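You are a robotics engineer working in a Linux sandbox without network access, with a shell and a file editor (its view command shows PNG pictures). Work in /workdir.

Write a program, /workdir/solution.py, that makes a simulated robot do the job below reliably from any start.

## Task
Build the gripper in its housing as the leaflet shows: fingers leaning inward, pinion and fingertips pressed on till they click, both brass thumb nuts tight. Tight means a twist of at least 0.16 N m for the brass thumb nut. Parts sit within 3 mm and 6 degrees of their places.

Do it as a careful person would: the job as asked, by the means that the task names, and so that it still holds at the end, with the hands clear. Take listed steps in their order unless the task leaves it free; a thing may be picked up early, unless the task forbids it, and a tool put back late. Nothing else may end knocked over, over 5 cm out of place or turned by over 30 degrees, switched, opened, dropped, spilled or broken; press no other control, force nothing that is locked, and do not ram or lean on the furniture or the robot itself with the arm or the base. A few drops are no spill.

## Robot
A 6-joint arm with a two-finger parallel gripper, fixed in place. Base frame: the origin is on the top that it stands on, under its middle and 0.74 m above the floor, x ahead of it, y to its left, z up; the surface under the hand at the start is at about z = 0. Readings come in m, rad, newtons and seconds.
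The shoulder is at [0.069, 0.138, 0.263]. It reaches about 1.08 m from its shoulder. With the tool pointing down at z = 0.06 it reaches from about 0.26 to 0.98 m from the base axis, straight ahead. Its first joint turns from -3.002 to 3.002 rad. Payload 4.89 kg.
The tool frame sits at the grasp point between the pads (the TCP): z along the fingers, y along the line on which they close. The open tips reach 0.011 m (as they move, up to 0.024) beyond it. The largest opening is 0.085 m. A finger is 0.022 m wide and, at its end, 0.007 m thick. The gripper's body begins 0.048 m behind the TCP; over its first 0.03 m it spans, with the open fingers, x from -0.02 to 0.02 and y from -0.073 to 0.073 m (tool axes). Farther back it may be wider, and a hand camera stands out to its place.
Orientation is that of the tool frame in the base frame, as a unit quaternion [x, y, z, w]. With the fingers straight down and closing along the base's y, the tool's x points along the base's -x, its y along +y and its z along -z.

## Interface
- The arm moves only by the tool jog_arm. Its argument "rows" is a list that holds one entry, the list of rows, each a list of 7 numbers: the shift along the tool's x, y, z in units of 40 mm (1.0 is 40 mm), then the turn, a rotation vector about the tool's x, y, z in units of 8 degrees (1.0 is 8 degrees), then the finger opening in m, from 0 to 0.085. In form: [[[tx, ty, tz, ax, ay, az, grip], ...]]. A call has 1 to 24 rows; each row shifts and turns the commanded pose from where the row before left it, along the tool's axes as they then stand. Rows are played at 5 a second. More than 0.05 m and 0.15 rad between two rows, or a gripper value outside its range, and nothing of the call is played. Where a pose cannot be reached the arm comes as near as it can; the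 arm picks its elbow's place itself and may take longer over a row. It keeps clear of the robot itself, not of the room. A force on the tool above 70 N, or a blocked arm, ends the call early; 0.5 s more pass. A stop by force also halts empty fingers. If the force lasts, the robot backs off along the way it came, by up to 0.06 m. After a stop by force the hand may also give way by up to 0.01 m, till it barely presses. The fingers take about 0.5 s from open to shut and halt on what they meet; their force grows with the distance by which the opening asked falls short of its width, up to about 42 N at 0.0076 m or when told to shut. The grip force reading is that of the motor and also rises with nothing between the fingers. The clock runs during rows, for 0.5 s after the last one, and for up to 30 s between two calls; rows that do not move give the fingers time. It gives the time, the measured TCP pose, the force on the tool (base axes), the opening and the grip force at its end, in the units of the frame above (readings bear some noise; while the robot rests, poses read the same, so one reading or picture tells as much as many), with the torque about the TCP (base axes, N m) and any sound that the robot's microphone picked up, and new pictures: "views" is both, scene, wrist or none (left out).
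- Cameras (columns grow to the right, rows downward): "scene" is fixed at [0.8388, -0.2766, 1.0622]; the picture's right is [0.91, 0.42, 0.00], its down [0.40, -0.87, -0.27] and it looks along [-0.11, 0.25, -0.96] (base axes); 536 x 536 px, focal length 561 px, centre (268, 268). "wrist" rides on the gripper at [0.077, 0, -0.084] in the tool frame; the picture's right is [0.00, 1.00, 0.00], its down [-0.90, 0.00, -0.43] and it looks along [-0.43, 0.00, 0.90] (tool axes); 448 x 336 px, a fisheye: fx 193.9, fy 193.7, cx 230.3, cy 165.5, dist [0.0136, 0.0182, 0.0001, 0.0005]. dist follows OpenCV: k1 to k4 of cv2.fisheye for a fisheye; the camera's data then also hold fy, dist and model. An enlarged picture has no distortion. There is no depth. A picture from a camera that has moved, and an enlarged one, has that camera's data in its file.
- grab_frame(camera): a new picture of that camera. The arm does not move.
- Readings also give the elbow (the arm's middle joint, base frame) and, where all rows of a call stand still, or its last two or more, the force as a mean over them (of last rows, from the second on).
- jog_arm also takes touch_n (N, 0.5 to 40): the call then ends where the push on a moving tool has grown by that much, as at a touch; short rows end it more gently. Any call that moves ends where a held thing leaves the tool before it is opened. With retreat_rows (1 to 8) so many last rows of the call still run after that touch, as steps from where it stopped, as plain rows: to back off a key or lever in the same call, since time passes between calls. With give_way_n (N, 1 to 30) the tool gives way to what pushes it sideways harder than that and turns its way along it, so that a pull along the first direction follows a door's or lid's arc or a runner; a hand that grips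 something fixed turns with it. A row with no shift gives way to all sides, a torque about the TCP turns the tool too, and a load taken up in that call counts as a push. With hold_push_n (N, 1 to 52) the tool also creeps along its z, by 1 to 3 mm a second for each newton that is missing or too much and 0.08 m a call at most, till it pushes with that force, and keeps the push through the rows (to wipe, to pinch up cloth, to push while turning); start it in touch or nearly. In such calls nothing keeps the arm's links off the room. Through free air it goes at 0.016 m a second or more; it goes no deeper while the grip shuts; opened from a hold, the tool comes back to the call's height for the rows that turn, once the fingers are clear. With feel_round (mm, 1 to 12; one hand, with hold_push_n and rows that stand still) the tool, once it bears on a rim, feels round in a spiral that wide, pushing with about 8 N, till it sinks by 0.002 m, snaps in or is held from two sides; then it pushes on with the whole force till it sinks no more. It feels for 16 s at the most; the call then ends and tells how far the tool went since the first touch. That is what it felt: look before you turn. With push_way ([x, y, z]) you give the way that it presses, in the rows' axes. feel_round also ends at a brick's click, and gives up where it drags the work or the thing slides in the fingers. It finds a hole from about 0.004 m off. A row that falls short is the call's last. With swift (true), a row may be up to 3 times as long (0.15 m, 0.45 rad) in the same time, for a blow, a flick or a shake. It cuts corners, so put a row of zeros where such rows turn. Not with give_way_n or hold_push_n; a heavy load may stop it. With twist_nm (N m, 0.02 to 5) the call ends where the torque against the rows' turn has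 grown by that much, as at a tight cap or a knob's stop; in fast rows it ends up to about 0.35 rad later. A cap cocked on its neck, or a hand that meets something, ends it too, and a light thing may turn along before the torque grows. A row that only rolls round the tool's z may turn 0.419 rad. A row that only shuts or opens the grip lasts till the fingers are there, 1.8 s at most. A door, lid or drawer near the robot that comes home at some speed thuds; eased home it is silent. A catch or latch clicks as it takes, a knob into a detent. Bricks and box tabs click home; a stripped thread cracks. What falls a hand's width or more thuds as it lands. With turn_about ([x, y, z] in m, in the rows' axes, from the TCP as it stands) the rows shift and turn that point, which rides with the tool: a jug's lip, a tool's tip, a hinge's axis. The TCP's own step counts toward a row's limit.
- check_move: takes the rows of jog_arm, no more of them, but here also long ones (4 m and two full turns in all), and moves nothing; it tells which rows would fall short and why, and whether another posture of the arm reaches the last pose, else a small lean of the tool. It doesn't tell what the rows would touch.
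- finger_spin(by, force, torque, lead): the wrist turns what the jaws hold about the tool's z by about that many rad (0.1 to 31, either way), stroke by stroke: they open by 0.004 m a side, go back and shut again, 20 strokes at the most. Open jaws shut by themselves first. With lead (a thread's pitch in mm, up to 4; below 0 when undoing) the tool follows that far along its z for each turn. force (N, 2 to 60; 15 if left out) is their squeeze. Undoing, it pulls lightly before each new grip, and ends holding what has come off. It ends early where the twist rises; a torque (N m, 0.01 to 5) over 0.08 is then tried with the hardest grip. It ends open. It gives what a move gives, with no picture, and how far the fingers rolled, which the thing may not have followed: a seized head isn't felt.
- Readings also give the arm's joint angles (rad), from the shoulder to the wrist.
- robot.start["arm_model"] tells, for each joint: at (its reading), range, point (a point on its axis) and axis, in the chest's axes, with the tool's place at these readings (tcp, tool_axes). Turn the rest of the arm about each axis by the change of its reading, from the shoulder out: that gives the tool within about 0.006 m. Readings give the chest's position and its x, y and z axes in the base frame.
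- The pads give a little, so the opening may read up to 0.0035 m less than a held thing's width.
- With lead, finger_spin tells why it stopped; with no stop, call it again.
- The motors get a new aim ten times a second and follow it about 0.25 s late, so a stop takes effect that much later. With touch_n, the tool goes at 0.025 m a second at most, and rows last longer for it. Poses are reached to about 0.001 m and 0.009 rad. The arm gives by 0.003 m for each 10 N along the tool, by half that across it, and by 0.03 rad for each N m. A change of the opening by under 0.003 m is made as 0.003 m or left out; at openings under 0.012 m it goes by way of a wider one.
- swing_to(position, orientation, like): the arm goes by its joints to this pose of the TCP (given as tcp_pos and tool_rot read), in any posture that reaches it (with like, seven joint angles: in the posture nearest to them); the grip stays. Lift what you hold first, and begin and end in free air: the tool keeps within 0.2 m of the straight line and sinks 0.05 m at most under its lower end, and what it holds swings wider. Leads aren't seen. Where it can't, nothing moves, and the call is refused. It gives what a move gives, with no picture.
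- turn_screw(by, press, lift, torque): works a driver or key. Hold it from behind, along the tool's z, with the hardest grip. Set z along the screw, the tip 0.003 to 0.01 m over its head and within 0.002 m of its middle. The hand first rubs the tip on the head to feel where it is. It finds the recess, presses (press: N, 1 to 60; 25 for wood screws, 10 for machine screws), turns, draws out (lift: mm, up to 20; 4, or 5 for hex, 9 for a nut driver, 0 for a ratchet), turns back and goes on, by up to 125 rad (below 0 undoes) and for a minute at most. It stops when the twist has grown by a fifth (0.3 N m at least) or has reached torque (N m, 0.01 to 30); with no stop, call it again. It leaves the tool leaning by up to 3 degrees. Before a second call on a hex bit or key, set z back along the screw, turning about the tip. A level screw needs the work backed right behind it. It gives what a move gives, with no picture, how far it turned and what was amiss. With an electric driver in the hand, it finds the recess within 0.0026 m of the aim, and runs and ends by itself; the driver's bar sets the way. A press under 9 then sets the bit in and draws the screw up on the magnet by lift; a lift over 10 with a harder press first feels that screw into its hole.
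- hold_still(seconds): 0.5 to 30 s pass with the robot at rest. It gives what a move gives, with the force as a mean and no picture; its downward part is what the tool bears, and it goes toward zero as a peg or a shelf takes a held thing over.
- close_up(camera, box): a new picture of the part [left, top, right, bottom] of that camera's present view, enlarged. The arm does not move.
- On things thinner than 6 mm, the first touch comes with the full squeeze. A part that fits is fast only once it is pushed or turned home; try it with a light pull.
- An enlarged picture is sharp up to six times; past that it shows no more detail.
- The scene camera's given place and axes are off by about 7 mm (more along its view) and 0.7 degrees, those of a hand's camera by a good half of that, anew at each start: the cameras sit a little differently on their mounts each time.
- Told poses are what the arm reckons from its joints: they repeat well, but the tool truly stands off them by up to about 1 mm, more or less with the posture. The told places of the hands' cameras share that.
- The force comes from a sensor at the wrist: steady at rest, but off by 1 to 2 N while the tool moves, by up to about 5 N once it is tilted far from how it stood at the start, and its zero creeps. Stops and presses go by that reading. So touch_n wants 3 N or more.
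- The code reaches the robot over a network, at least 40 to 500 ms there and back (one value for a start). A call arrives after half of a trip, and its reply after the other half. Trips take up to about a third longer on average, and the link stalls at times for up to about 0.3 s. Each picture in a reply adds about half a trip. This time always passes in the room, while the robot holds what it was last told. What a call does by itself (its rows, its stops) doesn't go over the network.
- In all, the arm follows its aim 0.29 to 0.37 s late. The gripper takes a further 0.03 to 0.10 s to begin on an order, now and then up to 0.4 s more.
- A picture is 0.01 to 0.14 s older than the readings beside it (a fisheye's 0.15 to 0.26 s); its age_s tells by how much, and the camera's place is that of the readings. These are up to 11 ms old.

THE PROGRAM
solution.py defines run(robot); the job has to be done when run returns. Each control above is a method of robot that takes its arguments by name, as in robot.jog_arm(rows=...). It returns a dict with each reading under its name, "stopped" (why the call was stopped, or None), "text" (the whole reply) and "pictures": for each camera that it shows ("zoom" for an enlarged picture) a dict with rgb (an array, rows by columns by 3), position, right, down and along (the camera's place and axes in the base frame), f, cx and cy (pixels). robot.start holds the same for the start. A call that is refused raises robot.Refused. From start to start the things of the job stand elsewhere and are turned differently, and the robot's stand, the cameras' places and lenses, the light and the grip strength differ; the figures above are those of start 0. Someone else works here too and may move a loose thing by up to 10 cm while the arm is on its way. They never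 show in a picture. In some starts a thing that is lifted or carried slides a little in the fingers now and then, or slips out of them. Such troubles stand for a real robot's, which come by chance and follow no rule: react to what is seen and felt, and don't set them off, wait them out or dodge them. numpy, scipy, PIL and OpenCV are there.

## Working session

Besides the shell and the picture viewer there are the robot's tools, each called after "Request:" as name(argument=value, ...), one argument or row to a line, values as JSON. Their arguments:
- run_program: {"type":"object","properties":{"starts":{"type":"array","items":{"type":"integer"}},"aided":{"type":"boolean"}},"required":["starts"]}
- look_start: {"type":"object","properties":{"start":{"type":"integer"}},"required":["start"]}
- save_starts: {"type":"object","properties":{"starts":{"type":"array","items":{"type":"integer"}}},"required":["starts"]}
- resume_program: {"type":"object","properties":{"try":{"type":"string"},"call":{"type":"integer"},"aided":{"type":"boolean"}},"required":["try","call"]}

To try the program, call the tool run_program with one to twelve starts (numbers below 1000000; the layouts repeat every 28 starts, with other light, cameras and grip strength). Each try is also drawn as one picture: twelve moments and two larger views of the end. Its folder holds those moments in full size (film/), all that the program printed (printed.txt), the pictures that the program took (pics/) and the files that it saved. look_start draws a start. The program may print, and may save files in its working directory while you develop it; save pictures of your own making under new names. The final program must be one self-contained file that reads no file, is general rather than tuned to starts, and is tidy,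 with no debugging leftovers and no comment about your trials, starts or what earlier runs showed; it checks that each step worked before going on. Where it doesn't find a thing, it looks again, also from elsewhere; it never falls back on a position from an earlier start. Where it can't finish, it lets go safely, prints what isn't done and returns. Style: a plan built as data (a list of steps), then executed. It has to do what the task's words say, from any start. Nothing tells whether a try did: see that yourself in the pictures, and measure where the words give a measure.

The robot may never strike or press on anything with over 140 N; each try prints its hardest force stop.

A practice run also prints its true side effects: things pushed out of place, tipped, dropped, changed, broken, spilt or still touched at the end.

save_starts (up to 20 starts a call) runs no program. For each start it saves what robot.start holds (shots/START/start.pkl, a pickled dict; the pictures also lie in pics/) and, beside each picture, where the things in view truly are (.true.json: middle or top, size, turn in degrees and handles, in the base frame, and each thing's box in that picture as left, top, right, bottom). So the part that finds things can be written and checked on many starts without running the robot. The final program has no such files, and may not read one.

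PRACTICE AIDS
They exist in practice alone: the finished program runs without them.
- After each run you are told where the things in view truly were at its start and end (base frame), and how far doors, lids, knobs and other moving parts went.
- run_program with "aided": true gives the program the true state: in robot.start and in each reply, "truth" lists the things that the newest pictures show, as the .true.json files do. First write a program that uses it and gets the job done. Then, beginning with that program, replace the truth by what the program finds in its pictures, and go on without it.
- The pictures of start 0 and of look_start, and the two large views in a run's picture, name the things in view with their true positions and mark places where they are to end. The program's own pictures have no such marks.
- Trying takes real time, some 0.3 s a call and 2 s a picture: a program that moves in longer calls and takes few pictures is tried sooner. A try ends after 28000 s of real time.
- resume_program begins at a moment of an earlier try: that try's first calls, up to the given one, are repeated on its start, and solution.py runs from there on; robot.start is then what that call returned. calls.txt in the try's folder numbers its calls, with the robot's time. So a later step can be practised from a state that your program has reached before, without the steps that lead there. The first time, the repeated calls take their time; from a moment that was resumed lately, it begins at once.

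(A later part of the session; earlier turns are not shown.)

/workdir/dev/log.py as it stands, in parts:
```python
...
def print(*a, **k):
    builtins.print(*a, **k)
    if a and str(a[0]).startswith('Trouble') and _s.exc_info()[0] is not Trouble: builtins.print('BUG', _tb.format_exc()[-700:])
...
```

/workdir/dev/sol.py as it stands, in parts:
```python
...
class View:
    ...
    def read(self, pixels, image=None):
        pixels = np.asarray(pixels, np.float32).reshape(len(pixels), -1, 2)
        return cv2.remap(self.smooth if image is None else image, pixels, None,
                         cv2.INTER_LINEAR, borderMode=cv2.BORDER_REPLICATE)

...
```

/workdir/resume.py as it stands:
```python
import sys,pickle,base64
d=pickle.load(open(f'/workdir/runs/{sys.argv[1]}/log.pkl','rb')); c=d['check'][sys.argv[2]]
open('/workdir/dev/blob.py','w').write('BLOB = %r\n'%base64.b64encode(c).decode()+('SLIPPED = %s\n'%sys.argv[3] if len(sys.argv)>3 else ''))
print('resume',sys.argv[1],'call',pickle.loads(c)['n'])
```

```bash
sleep 60; tail -8 /tmp/t8_0.txt; grep -c FAIL /tmp/t8_0.txt; cat /workdir/dev/log.py; cat /workdir/dev/brief.sh /workdir/dev/stats.sh
```

```text
18 rvo>15/15(40) ion(39) ack(12) ack(12) ate>35/35(15) nut>35/35(21) nut(21) ger(19) ger(19) tip>0/0>45/45(19) tip>45/45(19) 12s
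19 rvo(40) ion(39) ack(12) ack(12) ate(15) nut>15/15(21) nut>35/35(21) ger(19) ger(19) tip>0/0>45/45(19) tip>0/0>45/45(19) 18s
20 rvo(40) ion(39) ack(12) ack(12) ate>35/35(15) nut>15/15(21) nut>15/15(21) ger(19) ger(19) tip>25/65(19) tip>45/45(19) 11s
21 rvo(40) ion(39) ack(12) ack(12) ate(15) nut(21) nut>15/15(21) ger(19) ger(19) tip>15/15>45/45(19) tip>0/0>45/45(19) 23s
22 rvo(40) ion(39) ack>15/15(12) ack(12) ate(15) nut(21) nut>25/25(21) ger(19) ger[4.8](19) tip>25/45(19) tip>45/45(19) 12s
23 rvo(40) ion(39) ack(12) ack>45/45(12) ate(15) nut(21) nut(21) ger(19) ger>15/15(19) tip>45/45(19) tip>45/45(19) 11s
24 rvo>0/0(40) ion(39) ack(12) ack(12) ate(15) nut>25/25(21) nut(21) ger(19) ger(19) tip[4.8]>25/25>45/45(19) tip>0/0>45/45(19) 18s
25 rvo(40) ion(39) ack(12) ack(12) ate>25/25(15) nut>15/15(21) nut(21) ger[3.6](19) ger(19) tip>15/50(19) tip>45/45(19) 9s
0


# ---- dev logging
import pickle, time, base64
np.set_printoptions(precision=2, suppress=True, linewidth=170)
LOG, CHECK, TAG = [], {}, ['']
ALLK = {k.name: k for k in (*SOUGHT, HOUSING, LEAFLET)}
class Counted:
    def __init__(self, robot, n=0):
        self.r, self.n, self.start, self.Refused, self.t = robot, n, robot.start, robot.Refused, 0
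    def __getattr__(self, name):
        def f(**k):
            self.n += 1
            r = getattr(self.r, name)(**k)
            self.t = r.get('time_s', self.t); self.last = r
            if name not in ('jog_arm', 'close_up', 'grab_frame') or r['stopped'] or r.get('heard') or 'hold_push_n' in k or VERBOSE[0]:
                extra = {a: b for a, b in r.items() if a not in ('stopped', 'text', 'pictures', 'time_s', 'tcp_pos', 'tool_rot', 'force', 'torque', 'finger_gap', 'grasp_force', 'joint angles', 'elbow', 'chest position', 'chest axes', 'truth') and not a.startswith(('joints allow', 'stopped in'))}
                if name != 'close_up': print(f'   #{self.n} {name}', {a: b for a, b in k.items() if a != 'rows'}, '|', str(r['stopped']).split('; the commanded')[0], '|', extra, 'z %.1f' % (r['tcp_pos'][2] * 1000), 'F', r['force'], 'gap %.1f' % (r['finger_gap'] * 1000))
            return r
        return f
VERBOSE = [False]
import builtins, sys as _s, traceback as _tb
def print(*a, **k):
    builtins.print(*a, **k)
    if a and str(a[0]).startswith('Trouble') and _s.exc_info()[0] is not Trouble: builtins.print('BUG', _tb.format_exc()[-700:])
_wv = Arm.wrist_view
def _logged(self, point, radius):
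    import sys
    v = _wv(self, point, radius)
    f = sys._getframe(1); tag = f.f_code.co_name + '<' + f.f_back.f_code.co_name.replace('g', '', f.f_back.f_code.co_name == 'g')
    LOG.append(dict(rgb=v.rgb, camera=v.camera, focal=v.focal, centre=v.centre + 0.5, tool=self.tool, gap=self.gap, t=self.robot.t, n=self.robot.n, tag=tag, step=TAG[0]))
    return v
Arm.wrist_view = _logged
def six(p): return np.r_[p[:3, 3] / MM, turn_of(p) / DEG]
def pack(t): return t and (t.kind.name, t.pose, t.support)
def unpack(t): return t and Thing(ALLK[t[0]], t[1], t[2])
def checkpoint(w, name):
    b, a = w.bench, w.arm
    CHECK[name] = pickle.dumps(dict(n=a.robot.n, housing=pack(b.housing), leaflet=pack(b.leaflet), held=pack(b.held), loose=[pack(t) for t in b.loose],
        seats={k: (s, pack(t)) for k, (s, t) in w.done.items()}, fallen=[k.name for k in b.fallen], grip=w.hand.grip and vars(w.hand.grip),
        arm={k: v for k, v in vars(a).items() if k not in ('robot', 'lens')}, lens={**a.lens, 'rgb': np.zeros((336, 448, 0))}))
    print(f'== {name} call {a.robot.n} t {a.robot.t} cpu {time.process_time():.0f}')
def restore(robot, blob):
    c = pickle.loads(base64.b64decode(blob))
    a = Arm.__new__(Arm); vars(a).update(c['arm']); a.robot = Counted(robot, c['n']); a.lens = c['lens']
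    b = Bench(a); w = Builder(b)
    b.housing, b.leaflet, b.held, b.loose = unpack(c['housing']), unpack(c['leaflet']), unpack(c['held']), [unpack(t) for t in c['loose']]
    w.done = {k: (s, unpack(t)) for k, (s, t) in c['seats'].items()}; b.fitted = [t for _, t in w.done.values()]
    b.fallen = {ALLK[k] for k in c['fallen']}; w.hand.grip = c['grip'] and Grip(**c['grip'])
    return w
def dump(**k):
    pickle.dump(dict(views=LOG, check=CHECK, **k), open('log.pkl', 'wb'))
def after(cls, name):
    def deco(f):
        orig = getattr(cls, name)
        def g(self, *a, **k):
            pre = self.bench.held.pose if name == 'see_held' else None
            r = orig(self, *a, **k)
            try: f(self, r, *a[:f.__code__.co_argcount - 2 - (name == 'see_held')], **({'pre': pre} if name == 'see_held' else {}))
            except Exception as e: print('HOOK', name, repr(e))
            return r
        setattr(cls, name, g)
    return deco
@after(Hand, 'see_held')
def _(self, r, pre):
    h = self.bench.held; LOG[-1].update(kind=h.kind.name, before=pre, after=h.pose)
    if apart(h.pose,pre)[0]>0.8*MM or apart(h.pose,pre)[1]>DEG: print('   SLID', np.r_[(h.pose - pre)[:3, 3] / MM, turn_of(h.pose @ inv(pre)) / DEG], 'q %.2f gap %.1f' % (h.support, self.arm.gap / MM), 'pic', len(LOG) - 1)
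@after(Hand, 'take')
def _(self, r, thing, grip, view):
    h = self.bench.held; pass
    print('   took w%.0f tilt %.0f' % (grip.width / MM, tilt_of(self.arm.tool) / DEG), np.r_[(h.pose - grip.hold)[:3, 3] / MM, turn_of(h.pose @ inv(grip.hold)) / DEG], 'q %.2f gap %.1f' % (h.support, self.arm.gap / MM), 'pic', len(LOG) - 1)
@after(Builder, 'line_up')
def _(self, seen, step, seat): print('   lined', six(inv(seen) @ self.hand.carried.pose), 'seen', six(inv(seat) @ seen)[:3], 'pic', len(LOG) - 1)
def _entered(self, seen, step, seat): self.seat = seat; print('   entered', six(inv(seen) @ self.hand.carried.pose))
after(Builder, 'enter')(_entered); after(Builder, 'mesh')(_entered)
@after(Builder, 'lower_to')
def _(self, r, seat):
    if self.bench.held.kind is RACK: print('   dab', six(inv(seat) @ self.hand.carried.pose)[:3], self.arm.robot.last['force'])
@after(Builder, 'keep_track_of')
def _(self, r, name):
    meant, t = self.done[name]
    if t.kind in PLAY: print('   tracked', name, six(inv(meant) @ t.pose)[[0, 1, 5]], 'pic', len(LOG) - 1)
@after(Builder, 'press')
def _(self, r, seen): print('   pressed', r, six(inv(seen) @ self.hand.carried.pose)[:3])
@after(Builder, 'screw')
def _(self, r, seen): print('   screwed', r, '%.1f' % (seen / MM))
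@after(Builder, 'measure')
def _(self, r, t): LOG[-1].update(found=pack(t)); print('   measured', six(inv(self.seat) @ t.pose), 'q %.2f' % t.support, 'pic', len(LOG) - 1)
@after(Bench, 'inspect')
def _(self, r, guess):
    t = r[0]; LOG[-1].update(found=pack(t))
    print('   inspect', guess.kind.name, 'q %.2f' % guess.support, '->', t and '%.2f %s up %.2f' % (t.support, (t.middle / MM).round(), t.pose[2, 2]), 'pic', len(LOG) - 1)
def show_loose(b):
    print('loose:', '; '.join('%s %.2f (%.0f %.0f)' % (t.kind.name[-5:], t.support, *t.middle[:2] / MM) for t in b.loose if t.kind is not ROLLER))
@after(Bench, 'calibrate')
def _(self, r): print('housing', six(self.housing.pose), 'mount', six(self.arm.mount_error))
_co = Builder.carry_out
def _carry(self, step):
    if step.name in self.done: return
    if len(self.done) >= globals().get('UPTO', 99): return
    TAG[0] = step.name
    if not CHECK: show_loose(self.bench)
    if step.name not in CHECK: checkpoint(self, step.name)
    return _co(self, step)
Builder.carry_out = _carry
_run, _B = run, Builder
def run(robot):
    import sys, io, traceback
    g = globals(); keep = []; out, buf = sys.stdout, io.StringIO(); sys.stdout = buf
    try:
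        if 'BLOB' in g:
            w = restore(robot, BLOB); keep.append(w); w.bench.get_to_know = lambda: None
            if 'SLIPPED' in g:
                kind = PLAN[len(w.done)].kind; w.arm.robot.n = SLIPPED; w.arm.note(robot.start); w.arm.aim = w.arm.tool
                w.bench.loose.remove(max((t for t in w.bench.loose if t.kind is kind), key=lambda t: t.support))
                w.bench.held = Thing(kind, frame()); w.hand.grip = Grip(frame(), 0.03, 0.04, 0); w.hand.recover()
            g['Arm'], g['Bench'], g['Builder'] = (lambda r: w.arm), (lambda a: w.bench), (lambda b: w)
            _run(robot)
        else:
            g['Builder'] = lambda b: keep.append(_B(b)) or keep[0]
            _run(Counted(robot))
    except Exception: print('CRASH', traceback.format_exc()[-900:])
    finally:
        sys.stdout = out; open('full.txt', 'w').write(buf.getvalue())
        print('\n'.join(l for l in buf.getvalue().split('\n') if not l.startswith(('   ', '==', 'The ', 'loose', 'housing')) or 'SLID' in l)[-1200:], 'done', len(keep[0].done))
        b = keep[0].bench
        dump(H=b.housing and b.housing.pose, L=b.leaflet and b.leaflet.pose, E=b.arm.mount_error)
@after(Bench, 'study')
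def _(self, r, kind, point):
    t = r[0]; LOG[-1].update(study=(kind.name, point), found=pack(t), fitted=[pack(t) for t in self.fitted], loose=[pack(x) for x in self.loose if x is not t])
    print('   study', kind.name, (point / MM).round(), '->', t and '%.2f %s up %s' % (t.support, (t.middle / MM).round(), t.pose[2, :3]), 'pic', len(LOG) - 1, 'cpu %.0f' % time.process_time())
_fo = Arm.follow
def _follow(self, poses, rest=0, **g):
    r = _fo(self, poses, rest, **g)
    if poses and (not r or r == 'it fell short'):
        d, a = apart(poses[-1], self.tool)
        if d > 3 * MM or a > 1.5 * DEG: print('   OFF', r, '%.1f mm %.1f deg' % (d / MM, a / DEG), len(poses), rest, g, 'at', self.tool[:3, 3], 'call', self.robot.n)
    return r
Arm.follow = _follow
_wu = Room.way_up
def _way_up(self, *a):
    r = _wu(self, *a)
    if r[1:]: print('   DRAWN OUT %.0f' % (apart(r[0], r[1])[0] / MM))
    return r
Room.way_up = _way_up
#!/bin/bash
grep -v "^The \|^loose\|jog_arm {'touch_n': [34]}\|hold_push_n': \(2\|1[0248]\|2[25]\)}.*| None | {'mean force': [^h]*$\|lined\|entered\|finger_spin\|^housing" /workdir/runs/$1*/full.txt | sed 's/\[[-0-9. ]*\] q 0/q 0/; s/ cpu.*//; s/; the commanded.*//' | cut -c1-150
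#!/bin/bash
# clicks, nut stops, worst measured offsets
for d in /workdir/runs/$1*; do echo "$(basename $d): snaps $(grep -c "'heard': 'snap'" $d/full.txt) twist $(grep -c 'twist at the wrist rose' $d/full.txt) other-heard $(grep -o "'heard': '[a-z, ]*'" $d/full.txt | grep -v snap | sort | uniq -c | tr -s ' \n' ' ') feel $(grep -c feel_round $d/full.txt) pressedFalse $(grep -c 'pressed False' $d/full.txt) measured $(grep -c measured $d/full.txt) minq $(grep measured $d/full.txt | grep -o 'q 0.[0-9]*' | sort | head -1) took $(grep -c took $d/full.txt) $(grep took $d/full.txt | grep -o 'q 0.[0-9]*' | sort | head -2 | tr '\n' ' ') inspect $(grep -o -- '-> 0.[0-9]*' $d/full.txt | sort | head -2| tr '\n' ' ') None $(grep -c -- '-> None' $d/full.txt) study $(grep -c '   study' $d/full.txt)"; done
```

Request:
run_program(
  starts=[79],
)

```text
start 79: the program ran to its end; ended at 1738 s after 609 calls; force stops 0; side effects: none; picture: runs/053_start79/film.png
truly, at the start (base frame, m): servo middle [0.58, -0.267, 0.022], turned 171.0 degrees; toothed rack middle [0.894, -0.258, 0.016], turned 148.0 degrees; gripper finger middle [0.52, -0.213, 0.032], turned -58.0 degrees; toothed rack middle [1.008, -0.419, 0.016], turned -128.0 degrees; gripper finger middle [0.672, -0.252, 0.032], turned 14.0 degrees; cover plate middle [0.86, -0.123, 0.009], turned 159.0 degrees; pinion middle [0.715, -0.049, 0.005], turned -155.0 degrees; fingertip middle [0.606, -0.133, 0.008], turned 13.0 degrees; fingertip middle [0.45, -0.142, 0.008], turned -68.0 degrees; brass thumb nut middle [0.665, -0.307, 0.007], turned -75.0 degrees; brass thumb nut middle [0.959, 0.007, 0.007], turned -47.0 degrees; leaflet middle [0.627, 0.103, 0.133], turned 0.0 degrees
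truly, at the end (base frame, m): servo middle [0.72, -0.17, 0.054], turned 0.0 degrees; toothed rack middle [0.691, -0.181, 0.086], turned 0.0 degrees; gripper finger middle [0.661, -0.17, 0.11], turned -1.0 degrees; toothed rack middle [0.729, -0.16, 0.086], turned -180.0 degrees; gripper finger middle [0.759, -0.169, 0.11], turned -180.0 degrees; cover plate middle [0.71, -0.17, 0.089], turned 180.0 degrees; fingertip middle [0.753, -0.17, 0.146], turned 180.0 degrees; fingertip middle [0.667, -0.171, 0.146], turned -180.0 degrees; brass thumb nut middle [0.71, -0.124, 0.091], turned -75.0 degrees; brass thumb nut middle [0.71, -0.216, 0.091], turned -96.0 degrees; leaflet middle [0.627, 0.103, 0.133], turned 0.0 degrees; roller middle [1.07, -0.26, 0.008], turned 0.0 degrees; roller middle [1.093, -0.215, 0.008], turned 0.0 degrees; roller middle [1.115, -0.26, 0.008], turned 0.0 degrees
Trouble: the fingers did not close on the pinion as they should.
Trouble: the second rack does not go in.
 done 11
BUG NoneType: None
```

```bash
cd /workdir; cat runs/053_start79/full.txt | cut -c1-220 | sed -n 1,120p; tail -3 /tmp/t8_0.txt
```

```text
housing [ 710.01 -169.16    0.07    0.01   -0.      0.02] mount [ 4.22 -0.35  0.68  0.4  -0.34  0.04]
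loose: ertip 0.56 (450 -141); inger 0.74 (672 -251); inger 0.70 (519 -212); b nut 0.91 (665 -307); servo 0.57 (580 -266); ertip 0.53 (606 -132); rack 0.80 (894 -258); plate 0.93 (860 -122); b nut 0.80 (959 7); inion 0.77
== servo call 49 t 137.8 cpu 43
   inspect servo q 0.81 -> 0.63 [ 580. -266.   22.] up 1.00 pic 26
   took w40 tilt 0 [ 0.25 -0.12 -0.25  0.   -0.   -0.02] q 0.73 gap 40.0 pic 28
   lined [-0.19 -0.31 17.9  -0.27  0.01  0.11] seen [-0.13  0.   -0.25] pic 34
   #70 jog_arm {'touch_n': 4} | stopped in row 11: the force on the tool changed by as much as was asked | {} z 79.7 F [0.6, 0.3, 0.6] gap 40.0
   entered [ 0.28 -0.6   0.69  0.02  0.12 -0.26]
   measured [ 0.07  0.02  0.63  0.02  0.12 -0.04] q 0.88 pic 38
The servo is in.
== pinion call 78 t 206.3 cpu 57
   inspect pinion q 0.69 -> 0.84 [714. -48.   5.] up 1.00 pic 40
Trouble: the fingers did not close on the pinion as they should.
   inspect pinion q 0.00 -> None pic 43
   inspect pinion q 0.71 -> 0.83 [788. -71.   5.] up 1.00 pic 45
   took w39 tilt 0 [-0.16 -0.02 -0.03  0.   -0.   -0.06] q 0.79 gap 39.3 pic 47
   lined [-0.13  0.37  8.99 -0.13  0.39  0.06] seen [ 0.43 -0.35 -0.22] pic 52
   #110 jog_arm {'touch_n': 4} | stopped in row 7: the force on the tool changed by as much as was asked | {} z 96.4 F [0.3, 0.5, 1.0] gap 39.3
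   entered [ 0.52 -0.28  1.71 -0.16  0.01  0.08]
   #111 jog_arm {'hold_push_n': 10} | None | {'mean force': [-1.85, 1.18, 7.97]} z 96.2 F [-2.2, 1.3, 9.5] gap 39.3
   #112 jog_arm {'hold_push_n': 14} | None | {'mean force': [-3.55, 1.76, 12.75]} z 96.1 F [-3.9, 2.0, 13.9] gap 39.3
   #113 jog_arm {'hold_push_n': 18} | None | {'mean force': [-3.16, 1.26, 16.8]} z 96.0 F [-3.1, 1.1, 17.9] gap 39.3
   #114 jog_arm {'hold_push_n': 22} | None | {'mean force': [-4.67, 1.99, 19.51], 'heard': 'snap'} z 95.0 F [-5.5, 2.7, 20.2] gap 39.3
   #115 jog_arm {'hold_push_n': 2} | None | {'mean force': [-1.17, 1.06, 5.85]} z 95.1 F [0.1, 0.7, 0.7] gap 39.3
   pressed True [ 0.22 -0.22  0.21]
   measured [-0.11  0.5   0.29  0.04 -0.11 -0.02] q 0.86 pic 56
The pinion is in.
== first rack call 123 t 314.3 cpu 84
   inspect rack q 0.80 -> 0.80 [ 894. -258.   16.] up 1.00 pic 58
   took w12 tilt 0 [ 0.25  0.03  0.02 -0.   -0.   -0.04] q 0.70 gap 12.0 pic 60
   tracked pinion [-0.07  0.53  0.15] pic 62
   tracked pinion [-0.06  0.54 -0.01] pic 64
   lined [-0.55 -0.03 13.62 -0.29  0.05  0.19] seen [ 0.15  0.44 -0.41] pic 66
   #146 jog_arm {'touch_n': 4} | stopped in row 8: the force on the tool changed by as much as was asked | {} z 108.0 F [0.4, 0.1, 0.6] gap 12.0
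   dab [0.41 0.15 0.85] [0.4, 0.1, 0.6]
   entered [ 0.41  0.15  0.85  0.05 -0.08 -0.14]
   measured [ 0.71  1.35  0.16  0.03 -0.06 -0.44] q 0.79 pic 70
The first rack is in.
== second rack call 154 t 391.5 cpu 102
   inspect rack q 0.76 -> 0.72 [1007. -418.   16.] up 1.00 pic 72
   took w16 tilt 55 [-0.97 -0.04 -0.01  0.    0.    0.03] q 0.59 gap 15.6 pic 74
   #169 jog_arm {'touch_n': 3} | stopped in row 6: the force on the tool changed by as much as was asked | {} z 33.6 F [-1.4, -0.5, 1.5] gap 15.6
   inspect rack q 0.77 -> 0.64 [ 650. -439.   16.] up 1.00 pic 78
   took w12 tilt 0 [ 0.22 -0.09 -0.56  0.   -0.   -0.04] q 0.76 gap 12.0 pic 80
   tracked pinion [-0.06  0.54 -0.01] pic 82
   tracked pinion [-0.06  0.54 -0.01] pic 84
   lined [ 0.14 -0.35 13.26  0.19 -0.37  0.05] seen [-0.16 -0.53 -0.29] pic 86
   #193 jog_arm {'touch_n': 4} | stopped in row 4: the force on the tool changed by as much as was asked | {} z 115.2 F [0.4, 0.2, -0.2] gap 12.0
   dab [-0.55  0.76  8.71] [0.4, 0.2, -0.2]
   #196 jog_arm {'touch_n': 4} | stopped in row 4: the force on the tool changed by as much as was asked | {} z 116.5 F [0.4, 0.6, 0.2] gap 12.0
   dab [ 0.21 -0.1  10.01] [0.4, 0.6, 0.2]
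   #199 jog_arm {'touch_n': 4} | stopped in row 4: the force on the tool changed by as much as was asked | {} z 116.4 F [0.4, 0.5, 0.4] gap 12.0
   dab [0.4  0.5  9.91] [0.4, 0.5, 0.4]
   #202 jog_arm {'touch_n': 4} | stopped in row 4: the force on the tool changed by as much as was asked | {} z 116.4 F [0.5, -0.1, 0.9] gap 12.0
   dab [-0.1  -0.2   9.91] [0.5, -0.1, 0.9]
   tracked pinion [-0.01  0.47 -0.37] pic 88
   tracked pinion [ 0.04  0.33 -0.3 ] pic 90
   lined [-0.13 -0.15 13.25 -0.41 -0.12  0.02] seen [ 0.01 -0.21 -0.37] pic 91
   #215 jog_arm {'touch_n': 4} | stopped in row 5: the force on the tool changed by as much as was asked | {} z 114.6 F [1.0, 0.7, 0.9] gap 12.0
   dab [0.48 0.65 8.45] [1.0, 0.7, 0.9]
   #218 jog_arm {'touch_n': 4} | stopped in row 4: the force on the tool changed by as much as was asked | {} z 116.0 F [0.6, 0.3, 0.0] gap 12.0
   dab [-0.48 -0.11  9.85] [0.6, 0.3, 0.0]
   #221 jog_arm {'touch_n': 4} | stopped in row 5: the force on the tool changed by as much as was asked | {} z 115.7 F [0.8, 0.6, 0.0] gap 12.0
   dab [ 0.33 -0.11  9.56] [0.8, 0.6, 0.0]
   #224 jog_arm {'touch_n': 4} | stopped in row 5: the force on the tool changed by as much as was asked | {} z 115.1 F [0.8, 0.6, 0.8] gap 12.0
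   dab [ 0.02 -0.    8.95] [0.8, 0.6, 0.8]
   tracked pinion [ 0.04  0.33 -0.3 ] pic 93
   tracked pinion [-0.04  0.36 -0.1 ] pic 95
   lined [-0.04  0.5  12.8   0.19  0.13 -0.17] seen [ 0.01  0.13 -0.35] pic 97
   #238 jog_arm {'touch_n': 4} | stopped in row 4: the force on the tool changed by as much as was asked | {} z 114.9 F [1.4, 0.2, 1.2] gap 12.0
   dab [ 0.37 -0.04  9.16] [1.4, 0.2, 1.2]
   #241 jog_arm {'touch_n': 4} | stopped in row 4: the force on the tool changed by as much as was asked | {} z 115.2 F [1.1, 0.2, 0.5] gap 12.0
   dab [-0.28 -0.08  9.45] [1.1, 0.2, 0.5]
   #244 jog_arm {'touch_n': 4} | stopped in row 5: the force on the tool changed by as much as was asked | {} z 114.8 F [0.9, 0.2, 0.4] gap 12.0
   dab [-0.43  0.36  9.05] [0.9, 0.2, 0.4]
   #247 jog_arm {'touch_n': 4} | stopped in row 5: the force on the tool changed by as much as was asked | {} z 114.5 F [0.7, 0.2, 0.4] gap 12.0
   dab [ 0.47 -0.34  8.75] [0.7, 0.2, 0.4]
   tracked pinion [-0.04  0.36 -0.1 ] pic 99
   tracked pinion [-0.04  0.36 -0.1 ] pic 101
   lined [-0.17  0.32 13.75 -0.21  0.03  0.06] seen [-0.13 -0.13 -0.2 ] pic 102
   #259 jog_arm {'touch_n': 4} | stopped in row 4: the force on the tool changed by as much as was asked | {} z 114.0 F [1.3, 0.3, 0.6] gap 12.0
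   dab [-0.11 -0.41  8.32] [1.3, 0.3, 0.6]
   #262 jog_arm {'touch_n': 4} | stopped in row 5: the force on the tool changed by as much as was asked | {} z 114.1 F [0.8, 0.4, 0.5] gap 12.0
   dab [-0.12  0.89  8.41] [0.8, 0.4, 0.5]
   #265 jog_arm {'touch_n': 4} | stopped in row 4: the force on the tool changed by as much as was asked | {} z 114.2 F [0.8, 0.4, 1.0] gap 12.0
   dab [ 0.09 -0.71  8.51] [0.8, 0.4, 1.0]
   #268 jog_arm {'touch_n': 4} | stopped in row 5: the force on the tool changed by as much as was asked | {} z 114.0 F [1.4, 0.3, 0.7] gap 12.0
   dab [-0.21  0.49  8.31] [1.4, 0.3, 0.7]
Trouble: the second rack does not go in.
   #277 jog_arm {'touch_n': 3} | stopped in row 6: the force on the tool changed by as much as was asked | {} z 37.4 F [1.0, 0.2, 1.0] gap 12.0
   inspect rack q 0.69 -> 0.69 [ 530. -348.   16.] up 1.00 pic 106
   took w12 tilt 0 [-0.44  0.01 -0.31  0.   -0.   -0.02] q 0.86 gap 12.0 pic 108
   tracked pinion [-0.04  0.36 -0.1 ] pic 110
   tracked pinion [-0.03  0.28  0.01] pic 112
   lined [ 0.05 -0.53 13.15 -0.09 -0.37  0.21] seen [ 0.03  0.01 -0.29] pic 114
   #300 jog_arm {'touch_n': 4} | stopped in row 5: the force on the tool changed by as much as was asked | {} z 115.2 F [1.0, 0.4, 0.3] gap 12.0
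   dab [0.49 0.97 8.47] [1.0, 0.4, 0.3]
   #303 jog_arm {'touch_n': 4} | stopped in row 3: the force on the tool changed by as much as was asked | {} z 117.0 F [0.9, -0.1, 0.6] gap 12.0
   dab [ 0.02 -0.49 10.27] [0.9, -0.1, 0.6]
   #306 jog_arm {'touch_n': 4} | stopped in row 3: the force on the tool changed by as much as was asked | {} z 117.1 F [0.8, 0.0, 0.4] gap 12.0
   dab [-0.41 -0.33 10.37] [0.8, 0.0, 0.4]
   #309 jog_arm {'touch_n': 4} | stopped in row 4: the force on the tool changed by as much as was asked | {} z 115.8 F [1.1, 0.5, 1.0] gap 12.0
   dab [-0.07  0.22  9.07] [1.1, 0.5, 1.0]
   tracked pinion [-0.14  0.33 -0.12] pic 116
   tracked pinion [-0.14  0.2   0.09] pic 118
   lined [ 0.55  0.12 12.58 -0.32 -0.18 -0.01] seen [ 0.05 -0.02 -0.15] pic 121
   #326 jog_arm {'touch_n': 4} | stopped in row 5: the force on the tool changed by as much as was asked | {} z 115.2 F [1.4, -0.2, 0.8] gap 12.0
   dab [-0.55  0.13  8.58] [1.4, -0.2, 0.8]
   #329 jog_arm {'touch_n': 4} | stopped in row 8: the force on the tool changed by as much as was asked | {} z 107.3 F [1.0, 0.7, 1.2] gap 12.0
   dab [0.55 0.23 0.68] [1.0, 0.7, 1.2]
   entered [ 0.55  0.83  0.68  0.01  0.15 -0.01]
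   measured [ 0.51  0.28  0.2   0.01  0.13 -0.13] q 0.90 pic 125
The second rack is in.
== cover plate call 337 t 825.6 cpu 228
   inspect cover plate q 0.92 -> 0.92 [ 860. -122.    9.] up 1.00 pic 127
   took w16 tilt 0 [ 0.12  0.12 -0.23 -0.   -0.    0.06] q 0.70 gap 16.1 pic 129
   lined [-0.07 -0.18 15.56 -0.14  0.21  0.2 ] seen [-0.49 -0.36  0.3 ] pic 133
   #353 jog_arm {'touch_n': 4} | stopped in row 10: the force on the tool changed by as much as was asked | {} z 110.2 F [0.9, 0.3, 1.1] gap 16.1
   entered [ 0.44 -0.6  -0.61 -0.13  0.24 -0.38]
   measured [-0.07 -0.3   0.51 -0.11  0.22 -0.35] q 0.82 pic 137
25 rvo(40) ion(39) ack(12) ack(12) ate>25/25(15) nut>15/15(21) nut(21) ger[3.6](19) ger(19) tip>15/50(19) tip>45/45(19) 9s
26 rvo[4.4]>0/0(40) ion(39) ack(10) ack(12) ate(15) nut(21) nut(21) ger(19) ger>0/0(19) tip>15/15>45/45(19) tip>25/50(19) 22s
27 rvo(40) ion(39) ack(12) ack(12) ate>35/35(15) nut(21) nut(21) ger(19) ger(19) tip>45/45(19) tip>0/0>45/45(19) 11s
```

View /workdir/runs/053_start79/film.png

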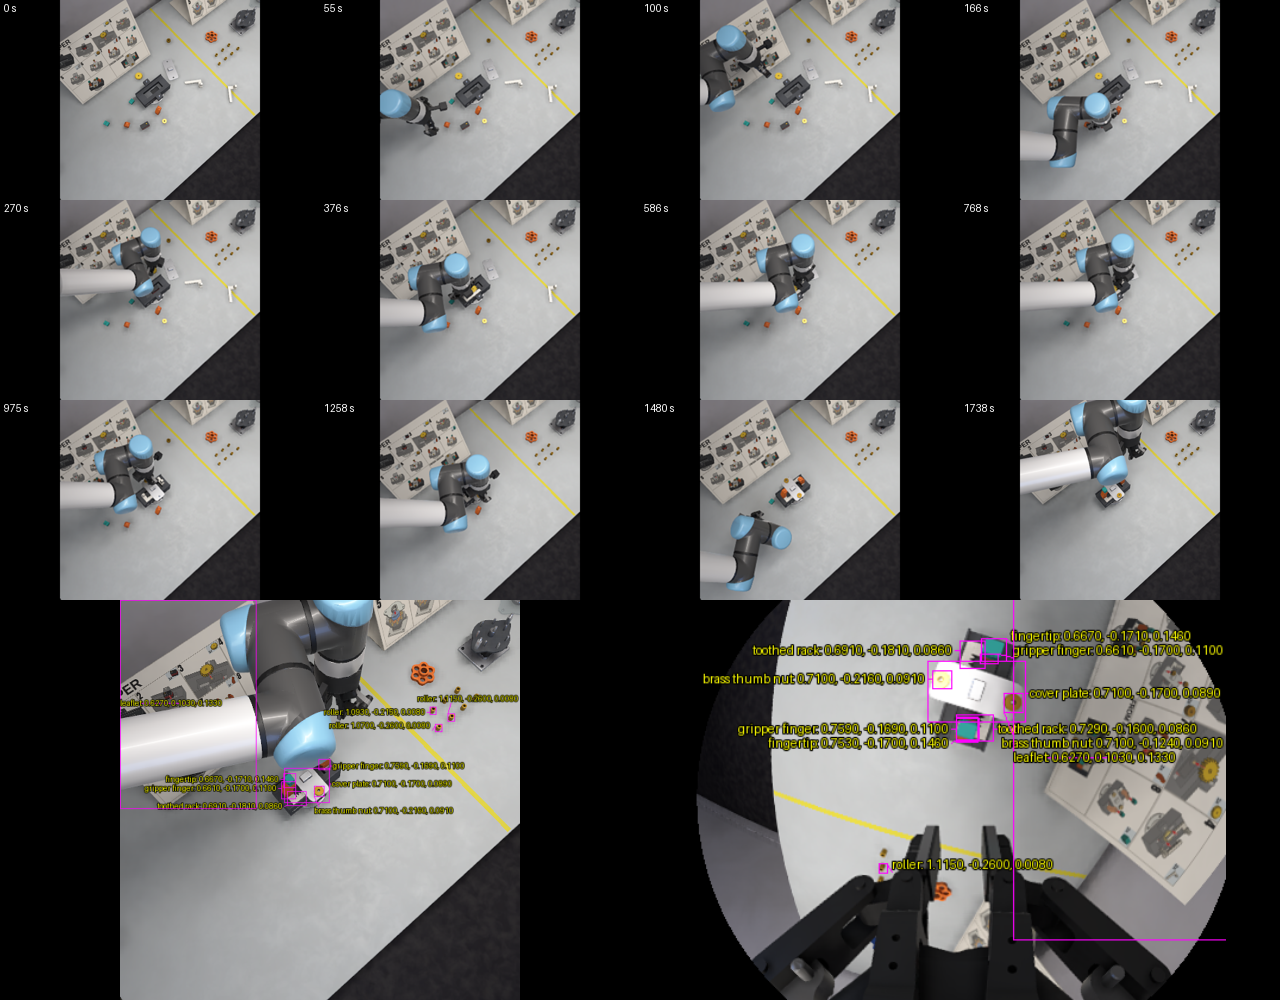

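```bash
cd /workdir; for d in runs/046* runs/05*; do echo $d; grep -E "^== .*rack|^== cover|dab|tracked pinion|measured|Trouble" $d/full.txt | sed -n '/first rack/,/cover/p' | awk '{ if ($1=="dab") printf "d[%s] ", gensub(/.*dab \[ *([^]]*)\].*/,"\\1","g"); else print $0 }' | cut -c1-400; done 2>&1 | head -120
```

```text
runs/046_start72
== first rack call 104 t 192.3 cpu 44
   measured [-0.95  0.15  0.25  0.09  0.18 -0.06] q 0.95 pic 103
== second rack call 368 t 596.2 cpu 94
   measured [ 0.4  -0.46  0.16  0.03 -0.15  0.84] q 0.82 pic 162
runs/051_start78
== first rack call 110 t 235.0 cpu 50
   tracked pinion [ 0.4   0.09 -0.5 ] pic 57
   tracked pinion [ 0.4   0.09 -0.5 ] pic 59
d[0.05 -0.46  0.52]    measured [ 0.22 -0.15  0.2  -0.3   0.15  0.12] q 0.94 pic 65
== second rack call 140 t 296.0 cpu 65
   tracked pinion [ 0.29 -0.03 -0.56] pic 77
   tracked pinion [ 0.29 -0.03 -0.56] pic 79
d[-0.77 -0.2   0.51]    measured [-1.   -0.02  0.17  0.17  0.09 -0.34] q 0.90 pic 85
== cover plate call 187 t 397.4 cpu 93
runs/052_start80
== first rack call 147 t 292.5 cpu 75
   tracked pinion [0.38 0.15 0.37] pic 67
   tracked pinion [0.38 0.15 0.39] pic 69
d[0.95  0.76 10.84] d[-0.3   0.2  10.84] d[0.15 -0.34 10.84] d[0.55  0.16 10.94]    tracked pinion [0.37 0.14 0.38] pic 73
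   tracked pinion [0.37 0.16 0.32] pic 75
d[0.07 0.47 0.7 ]    measured [ 0.04 -0.1   0.51  0.14 -0.03 -0.22] q 0.81 pic 80
== second rack call 201 t 382.2 cpu 95
   tracked pinion [0.3  0.05 0.21] pic 86
   tracked pinion [0.28 0.03 0.16] pic 88
d[-0.7   0.55  0.47]    measured [-0.36  1.47  0.5  -0.09  0.1  -0.42] q 0.82 pic 94
== cover plate call 231 t 436.8 cpu 111
runs/052_start81
== first rack call 106 t 233.1 cpu 83
   tracked pinion [ 0.13  0.36 -0.  ] pic 56
   tracked pinion [ 0.13  0.36 -0.  ] pic 58
d[0.01 -0.39  0.42]    measured [ 0.3   0.34  0.2   0.02 -0.06 -0.24] q 0.91 pic 63
== second rack call 134 t 285.3 cpu 97
   tracked pinion [0.21 0.28 0.1 ] pic 69
   tracked pinion [0.14 0.22 0.14] pic 71
d[-0.28 -0.2   9.07] d[-0.31 -0.41 10.07] d[0.03 -0.32  0.27]    measured [ 0.17 -0.48  0.13  0.06 -0.01  0.28] q 0.86 pic 75
== cover plate call 166 t 339.4 cpu 108
runs/052_start82
== first rack call 120 t 273.6 cpu 59
   tracked pinion [-0.21  0.71  0.4 ] pic 61
   tracked pinion [-0.21  0.71  0.4 ] pic 63
d[0.09 -0.09  1.05]    measured [-0.22  0.3   0.32  0.16  0.08 -0.18] q 0.85 pic 68
== second rack call 148 t 336.5 cpu 74
   tracked pinion [-0.23  0.68  0.31] pic 74
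   tracked pinion [-0.24  0.66  0.29] pic 76
d[-0.19  0.35 10.65] d[-0.29  0.35 10.35] d[-0.08 -0.66 10.15] d[0.61  0.55 10.35]    tracked pinion [-0.24  0.66  0.29] pic 81
   tracked pinion [-0.24  0.66  0.29] pic 83
d[0.43 0.37 8.82] d[0.58 0.02 7.02] d[-0.03  0.13  7.02] d[-0.07  0.57  1.02]    measured [ 0.6   0.21  0.06 -0.12 -0.29  0.16] q 0.88 pic 88
== cover plate call 213 t 463.4 cpu 97
runs/052_start83
== first rack call 111 t 229.1 cpu 66
   tracked pinion [ 0.41 -0.47 -0.16] pic 56
   tracked pinion [ 0.41 -0.47 -0.16] pic 58
d[1.22 -0.87  8.8 ] d[-0.07  0.33 -0.  ]    measured [ 0.32  1.31 -0.03 -0.22 -0.26 -0.39] q 0.88 pic 65
== second rack call 145 t 281.1 cpu 82
   tracked pinion [ 0.54 -0.35  0.  ] pic 71
   tracked pinion [ 0.54 -0.35  0.  ] pic 73
d[-0.3   0.39  0.36]    measured [-0.62 -0.32  0.21  0.33  0.15 -0.17] q 0.92 pic 78
== cover plate call 173 t 329.0 cpu 96
runs/053_start79
== first rack call 123 t 314.3 cpu 84
   tracked pinion [-0.07  0.53  0.15] pic 62
   tracked pinion [-0.06  0.54 -0.01] pic 64
d[0.41 0.15 0.85]    measured [ 0.71  1.35  0.16  0.03 -0.06 -0.44] q 0.79 pic 70
== second rack call 154 t 391.5 cpu 102
   tracked pinion [-0.06  0.54 -0.01] pic 82
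   tracked pinion [-0.06  0.54 -0.01] pic 84
d[-0.55  0.76  8.71] d[0.21 -0.1  10.01] d[0.4  0.5  9.91] d[-0.1  -0.2   9.91]    tracked pinion [-0.01  0.47 -0.37] pic 88
   tracked pinion [ 0.04  0.33 -0.3 ] pic 90
d[0.48 0.65 8.45] d[-0.48 -0.11  9.85] d[0.33 -0.11  9.56] d[0.02 -0.    8.95]    tracked pinion [ 0.04  0.33 -0.3 ] pic 93
   tracked pinion [-0.04  0.36 -0.1 ] pic 95
d[0.37 -0.04  9.16] d[-0.28 -0.08  9.45] d[-0.43  0.36  9.05] d[0.47 -0.34  8.75]    tracked pinion [-0.04  0.36 -0.1 ] pic 99
   tracked pinion [-0.04  0.36 -0.1 ] pic 101
d[-0.11 -0.41  8.32] d[-0.12  0.89  8.41] d[0.09 -0.71  8.51] d[-0.21  0.49  8.31] Trouble: the second rack does not go in.
   tracked pinion [-0.04  0.36 -0.1 ] pic 110
   tracked pinion [-0.03  0.28  0.01] pic 112
d[0.49 0.97 8.47] d[0.02 -0.49 10.27] d[-0.41 -0.33 10.37] d[-0.07  0.22  9.07]    tracked pinion [-0.14  0.33 -0.12] pic 116
   tracked pinion [-0.14  0.2   0.09] pic 118
d[-0.55  0.13  8.58] d[0.55 0.23 0.68]    measured [ 0.51  0.28  0.2   0.01  0.13 -0.13] q 0.90 pic 125
== cover plate call 337 t 825.6 cpu 228
```

```bash
cd /workdir; cat dev/show.py; cat dev/dbg.py; ls dev/*.py | tr '\n' ' '; cat dev/resume.py; cat dev/upto.py
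```

```text
from dbg import *
# show.py run first last [cols]  : views with their fits
d=load(sys.argv[1]); K={k.name:k for k in (*SOUGHT,)}
idx=[int(a) for a in sys.argv[2].split(',')] if len(sys.argv)>2 else None
if idx is None:
    for i,m in enumerate(d['views']): print(i,m['tag'].replace('<_',' ').split(' ')[0][:14]+':'+m['step'][:1]+m['step'][-3:],end=' | ')
else:
    T=[]
    for i in idx:
        v,m=d['V'][i],d['views'][i]; it=[]
        if 'after' in m: it=[(K[m['kind']].shape,m['tool']@m['after'])]
        elif m.get('found'): it=[(K[m['found'][0]].shape,m['found'][1])]
        T.append(overlay(v,it,text=f"{i} {m['tag']}"))
    sheet(T,'/tmp/m.png',int(sys.argv[3]) if len(sys.argv)>3 else 3)
import pickle, numpy as np, cv2, json, time, sys
from PIL import Image
from sol import *
np.set_printoptions(precision=2,suppress=True,linewidth=170)
def overlay(view,items,scale=1,text=''):
    im=cv2.resize(view.rgb,None,fx=scale,fy=scale,interpolation=cv2.INTER_CUBIC).copy()
    for sh,pose in items:
        for u in view.pixels(apply(pose,sh.points[edges_in(view,sh,pose)])):
            x,y=np.round((u+.5)*scale-.5).astype(int); im[y:y+1,x:x+1]=(0,255,0)
    cv2.putText(im,text,(3,14),0,0.45,(255,0,0),1)
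    return im
def sheet(tiles,out,cols,size=None):
    size=size or tiles[0].shape[0]
    tiles=[cv2.resize(t,(size,size),interpolation=cv2.INTER_AREA) if t.shape[:2]!=(size,size) else t for t in tiles]
    while len(tiles)%cols: tiles.append(tiles[0]*0)
    Image.fromarray(np.vstack([np.hstack(tiles[i:i+cols]) for i in range(0,len(tiles),cols)])).save(out)
def load(run):
    d=pickle.load(open(f'/workdir/runs/{run}/log.pkl','rb'))
    d['V']=[View(v['rgb'],v['camera'],v['focal'],v['centre'],[(hand_solid(round(v['gap']/MM),camera=False),v['tool'])]) for v in d['views']]
    return d
def resid(view,shape,pose):
    ch=edges_in(view,shape,pose); px,n=view.outline(shape,pose,ch); m,w=view.find_edges(px,n,2.5); return np.median(abs(m[w>0.3]))*view.pixel_size(apply(pose,shape.middle))*1000
KINDS=(SERVO,PINION,RACK,COVER,NUT,FINGER,TIP)
def truth(layout):
    tr={}
    for c in('scene','wrist'):
        for x in json.load(open(f'/workdir/shots/{layout%28}/pics/000_{c}.true.json'))['things']: tr[x['name'],tuple(x['centre'])]=x
    return list(tr.values())
NAME={'servo':SERVO,'toothed rack':RACK,'gripper finger':FINGER,'cover plate':COVER,'pinion':PINION,'fingertip':TIP,'brass thumb nut':NUT,'roller':ROLLER}
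def true_thing(x,off=0):
    k=NAME[x['name']]; rest=k.rests[1 if x['tilt']>45 else 0]
    p=spin((x['yaw']+off)*DEG)@rest; m=apply(p,k.shape.middle)
    return Thing(k,frame((x['centre'][0]-m[0],x['centre'][1]-m[1],x['foot_top_z'][0]))@p)
dev/base.py dev/blob.py dev/cmdata.py dev/dbg.py dev/drop.py dev/dropcfg.py dev/e1.py dev/e2.py dev/e20.py dev/e21.py dev/e3.py dev/e4.py dev/e5.py dev/e6.py dev/e7.py dev/e8.py dev/e9.py dev/ed.py dev/lint.py dev/log.py dev/m1.py dev/m2.py dev/m3.py dev/measure.py dev/mkdrop.py dev/mock.py dev/models.py dev/plot.py dev/racks.py dev/rest.py dev/show.py dev/sol.py dev/sol_old.py dev/t.py dev/t1.py dev/t10.py dev/t11.py dev/t12.py dev/t13.py dev/t14.py dev/t15.py dev/t16.py dev/t17.py dev/t18.py dev/t19.py dev/t2.py dev/t20.py dev/t21.py dev/t22.py dev/t23.py dev/t24.py dev/t25.py dev/t26.py dev/t27.py dev/t28.py dev/t29.py dev/t3.py dev/t30.py dev/t31.py dev/t32.py dev/t33.py dev/t34.py dev/t35.py dev/t36.py dev/t37.py dev/t38.py dev/t39.py dev/t4.py dev/t40.py dev/t41.py dev/t42.py dev/t43.py dev/t44.py dev/t5.py dev/t6.py dev/t7.py dev/t8.py dev/t8b.py dev/t9.py dev/upto.py dev/vis.py UPTO = 5cat: dev/resume.py: No such file or directory
```

```bash
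cd /workdir; python - <<'E'
import glob,re,numpy as np
np.set_printoptions(precision=2,suppress=True,linewidth=170)
rows=[]
for d in sorted(glob.glob('runs/0[3-5]*')):
    try: t=open(d+'/full.txt').read()
    except: continue
    if int(d[5:8])<37: continue
    secs=re.split(r'^== ',t,flags=re.M)
    pin=None
    for s in secs:
        m=re.findall(r'measured \[([^\]]*)\]',s)
        if not m: continue
        v=np.array(m[-1].split(),float)
        if s.startswith('pinion'): pin=v
        if s.startswith(('first rack','second rack')): rows.append((d[5:],s[:6],v,pin))
for r in sorted(rows,key=lambda r:r[2][1]): print(r[0],r[1],r[2][[0,1,5]],'far end y %.2f'%(r[2][1]+75*np.radians(r[2][5])), 'near %.2f'%(r[2][1]-8*np.radians(r[2][5])))
E
```

```text
042_start71 first  [-0.15 -0.76  0.09] far end y -0.64 near -0.77
038_start66 second [-0.04 -0.58  0.51] far end y 0.09 near -0.65
041_start63 second [ 0.66 -0.56  0.25] far end y -0.23 near -0.59
038_start63 second [-0.44 -0.55  0.06] far end y -0.47 near -0.56
043_start76 second [ 0.35 -0.49  0.35] far end y -0.03 near -0.54
052_start81 second [ 0.17 -0.48  0.28] far end y -0.11 near -0.52
046_start72 second [ 0.4  -0.46  0.84] far end y 0.64 near -0.58
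043_start72 second [ 1.16 -0.45  0.17] far end y -0.23 near -0.47
037_start61 second [-1.01 -0.42 -0.12] far end y -0.58 near -0.40
037_start57 second [-1.11 -0.4  -0.1 ] far end y -0.53 near -0.39
037_start60 first  [-0.36 -0.36  0.06] far end y -0.28 near -0.37
052_start83 second [-0.62 -0.32 -0.17] far end y -0.54 near -0.30
037_start60 second [-0.81 -0.29  0.56] far end y 0.44 near -0.37
043_start77 first  [-0.21 -0.27 -0.11] far end y -0.41 near -0.25
038_start65 first  [ 0.76 -0.25 -0.09] far end y -0.37 near -0.24
043_start74 second [-0.39 -0.25  0.43] far end y 0.31 near -0.31
051_start78 first  [ 0.22 -0.15  0.12] far end y 0.01 near -0.17
038_start66 first  [ 1.13 -0.13 -0.01] far end y -0.14 near -0.13
052_start80 first  [ 0.04 -0.1  -0.22] far end y -0.39 near -0.07
042_start68 second [-0.95 -0.06 -0.09] far end y -0.18 near -0.05
042_start70 second [-0.27 -0.06 -0.03] far end y -0.10 near -0.06
038_start63 first  [-0.14 -0.05  0.04] far end y 0.00 near -0.06
042_start68 first  [ 0.46 -0.02  0.28] far end y 0.35 near -0.06
051_start78 second [-1.   -0.02 -0.34] far end y -0.47 near 0.03
042_start69 first  [ 0.47  0.01 -0.36] far end y -0.46 near 0.06
037_start57 first  [ 0.71  0.04 -0.04] far end y -0.01 near 0.05
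038_start62 second [-0.58  0.04 -0.44] far end y -0.54 near 0.10
037_start61 first  [ 0.5   0.13 -0.08] far end y 0.03 near 0.14
046_start72 first  [-0.95  0.15 -0.06] far end y 0.07 near 0.16
037_start59 second [-0.31  0.16 -0.29] far end y -0.22 near 0.20
043_start75 first  [-0.72  0.21  0.07] far end y 0.30 near 0.20
052_start82 second [0.6  0.21 0.16] far end y 0.42 near 0.19
053_start79 second [ 0.51  0.28 -0.13] far end y 0.11 near 0.30
052_start82 first  [-0.22  0.3  -0.18] far end y 0.06 near 0.33
038_start65 second [-1.12  0.33 -0.22] far end y 0.04 near 0.36
052_start81 first  [ 0.3   0.34 -0.24] far end y 0.03 near 0.37
038_start62 first  [ 0.87  0.35 -0.22] far end y 0.06 near 0.38
041_start63 first  [ 0.39  0.38 -0.14] far end y 0.20 near 0.40
042_start69 second [-0.56  0.45 -0.31] far end y 0.04 near 0.49
043_start72 first  [-0.43  0.46  0.3 ] far end y 0.85 near 0.42
042_start71 second [ 0.03  0.5  -0.06] far end y 0.42 near 0.51
043_start74 first  [ 0.49  0.55 -0.15] far end y 0.35 near 0.57
042_start70 first  [-0.48  0.58 -0.16] far end y 0.37 near 0.60
043_start76 first  [ 0.06  0.63 -0.17] far end y 0.41 near 0.65
037_start59 first  [-0.31  0.66 -0.43] far end y 0.10 near 0.72
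043_start77 second [ 0.    0.73 -0.01] far end y 0.72 near 0.73
043_start75 second [-0.69  1.29  0.69] far end y 2.19 near 1.19
052_start83 first  [ 0.32  1.31 -0.39] far end y 0.80 near 1.36
053_start79 first  [ 0.71  1.35 -0.44] far end y 0.77 near 1.41
052_start80 second [-0.36  1.47 -0.42] far end y 0.92 near 1.53
```

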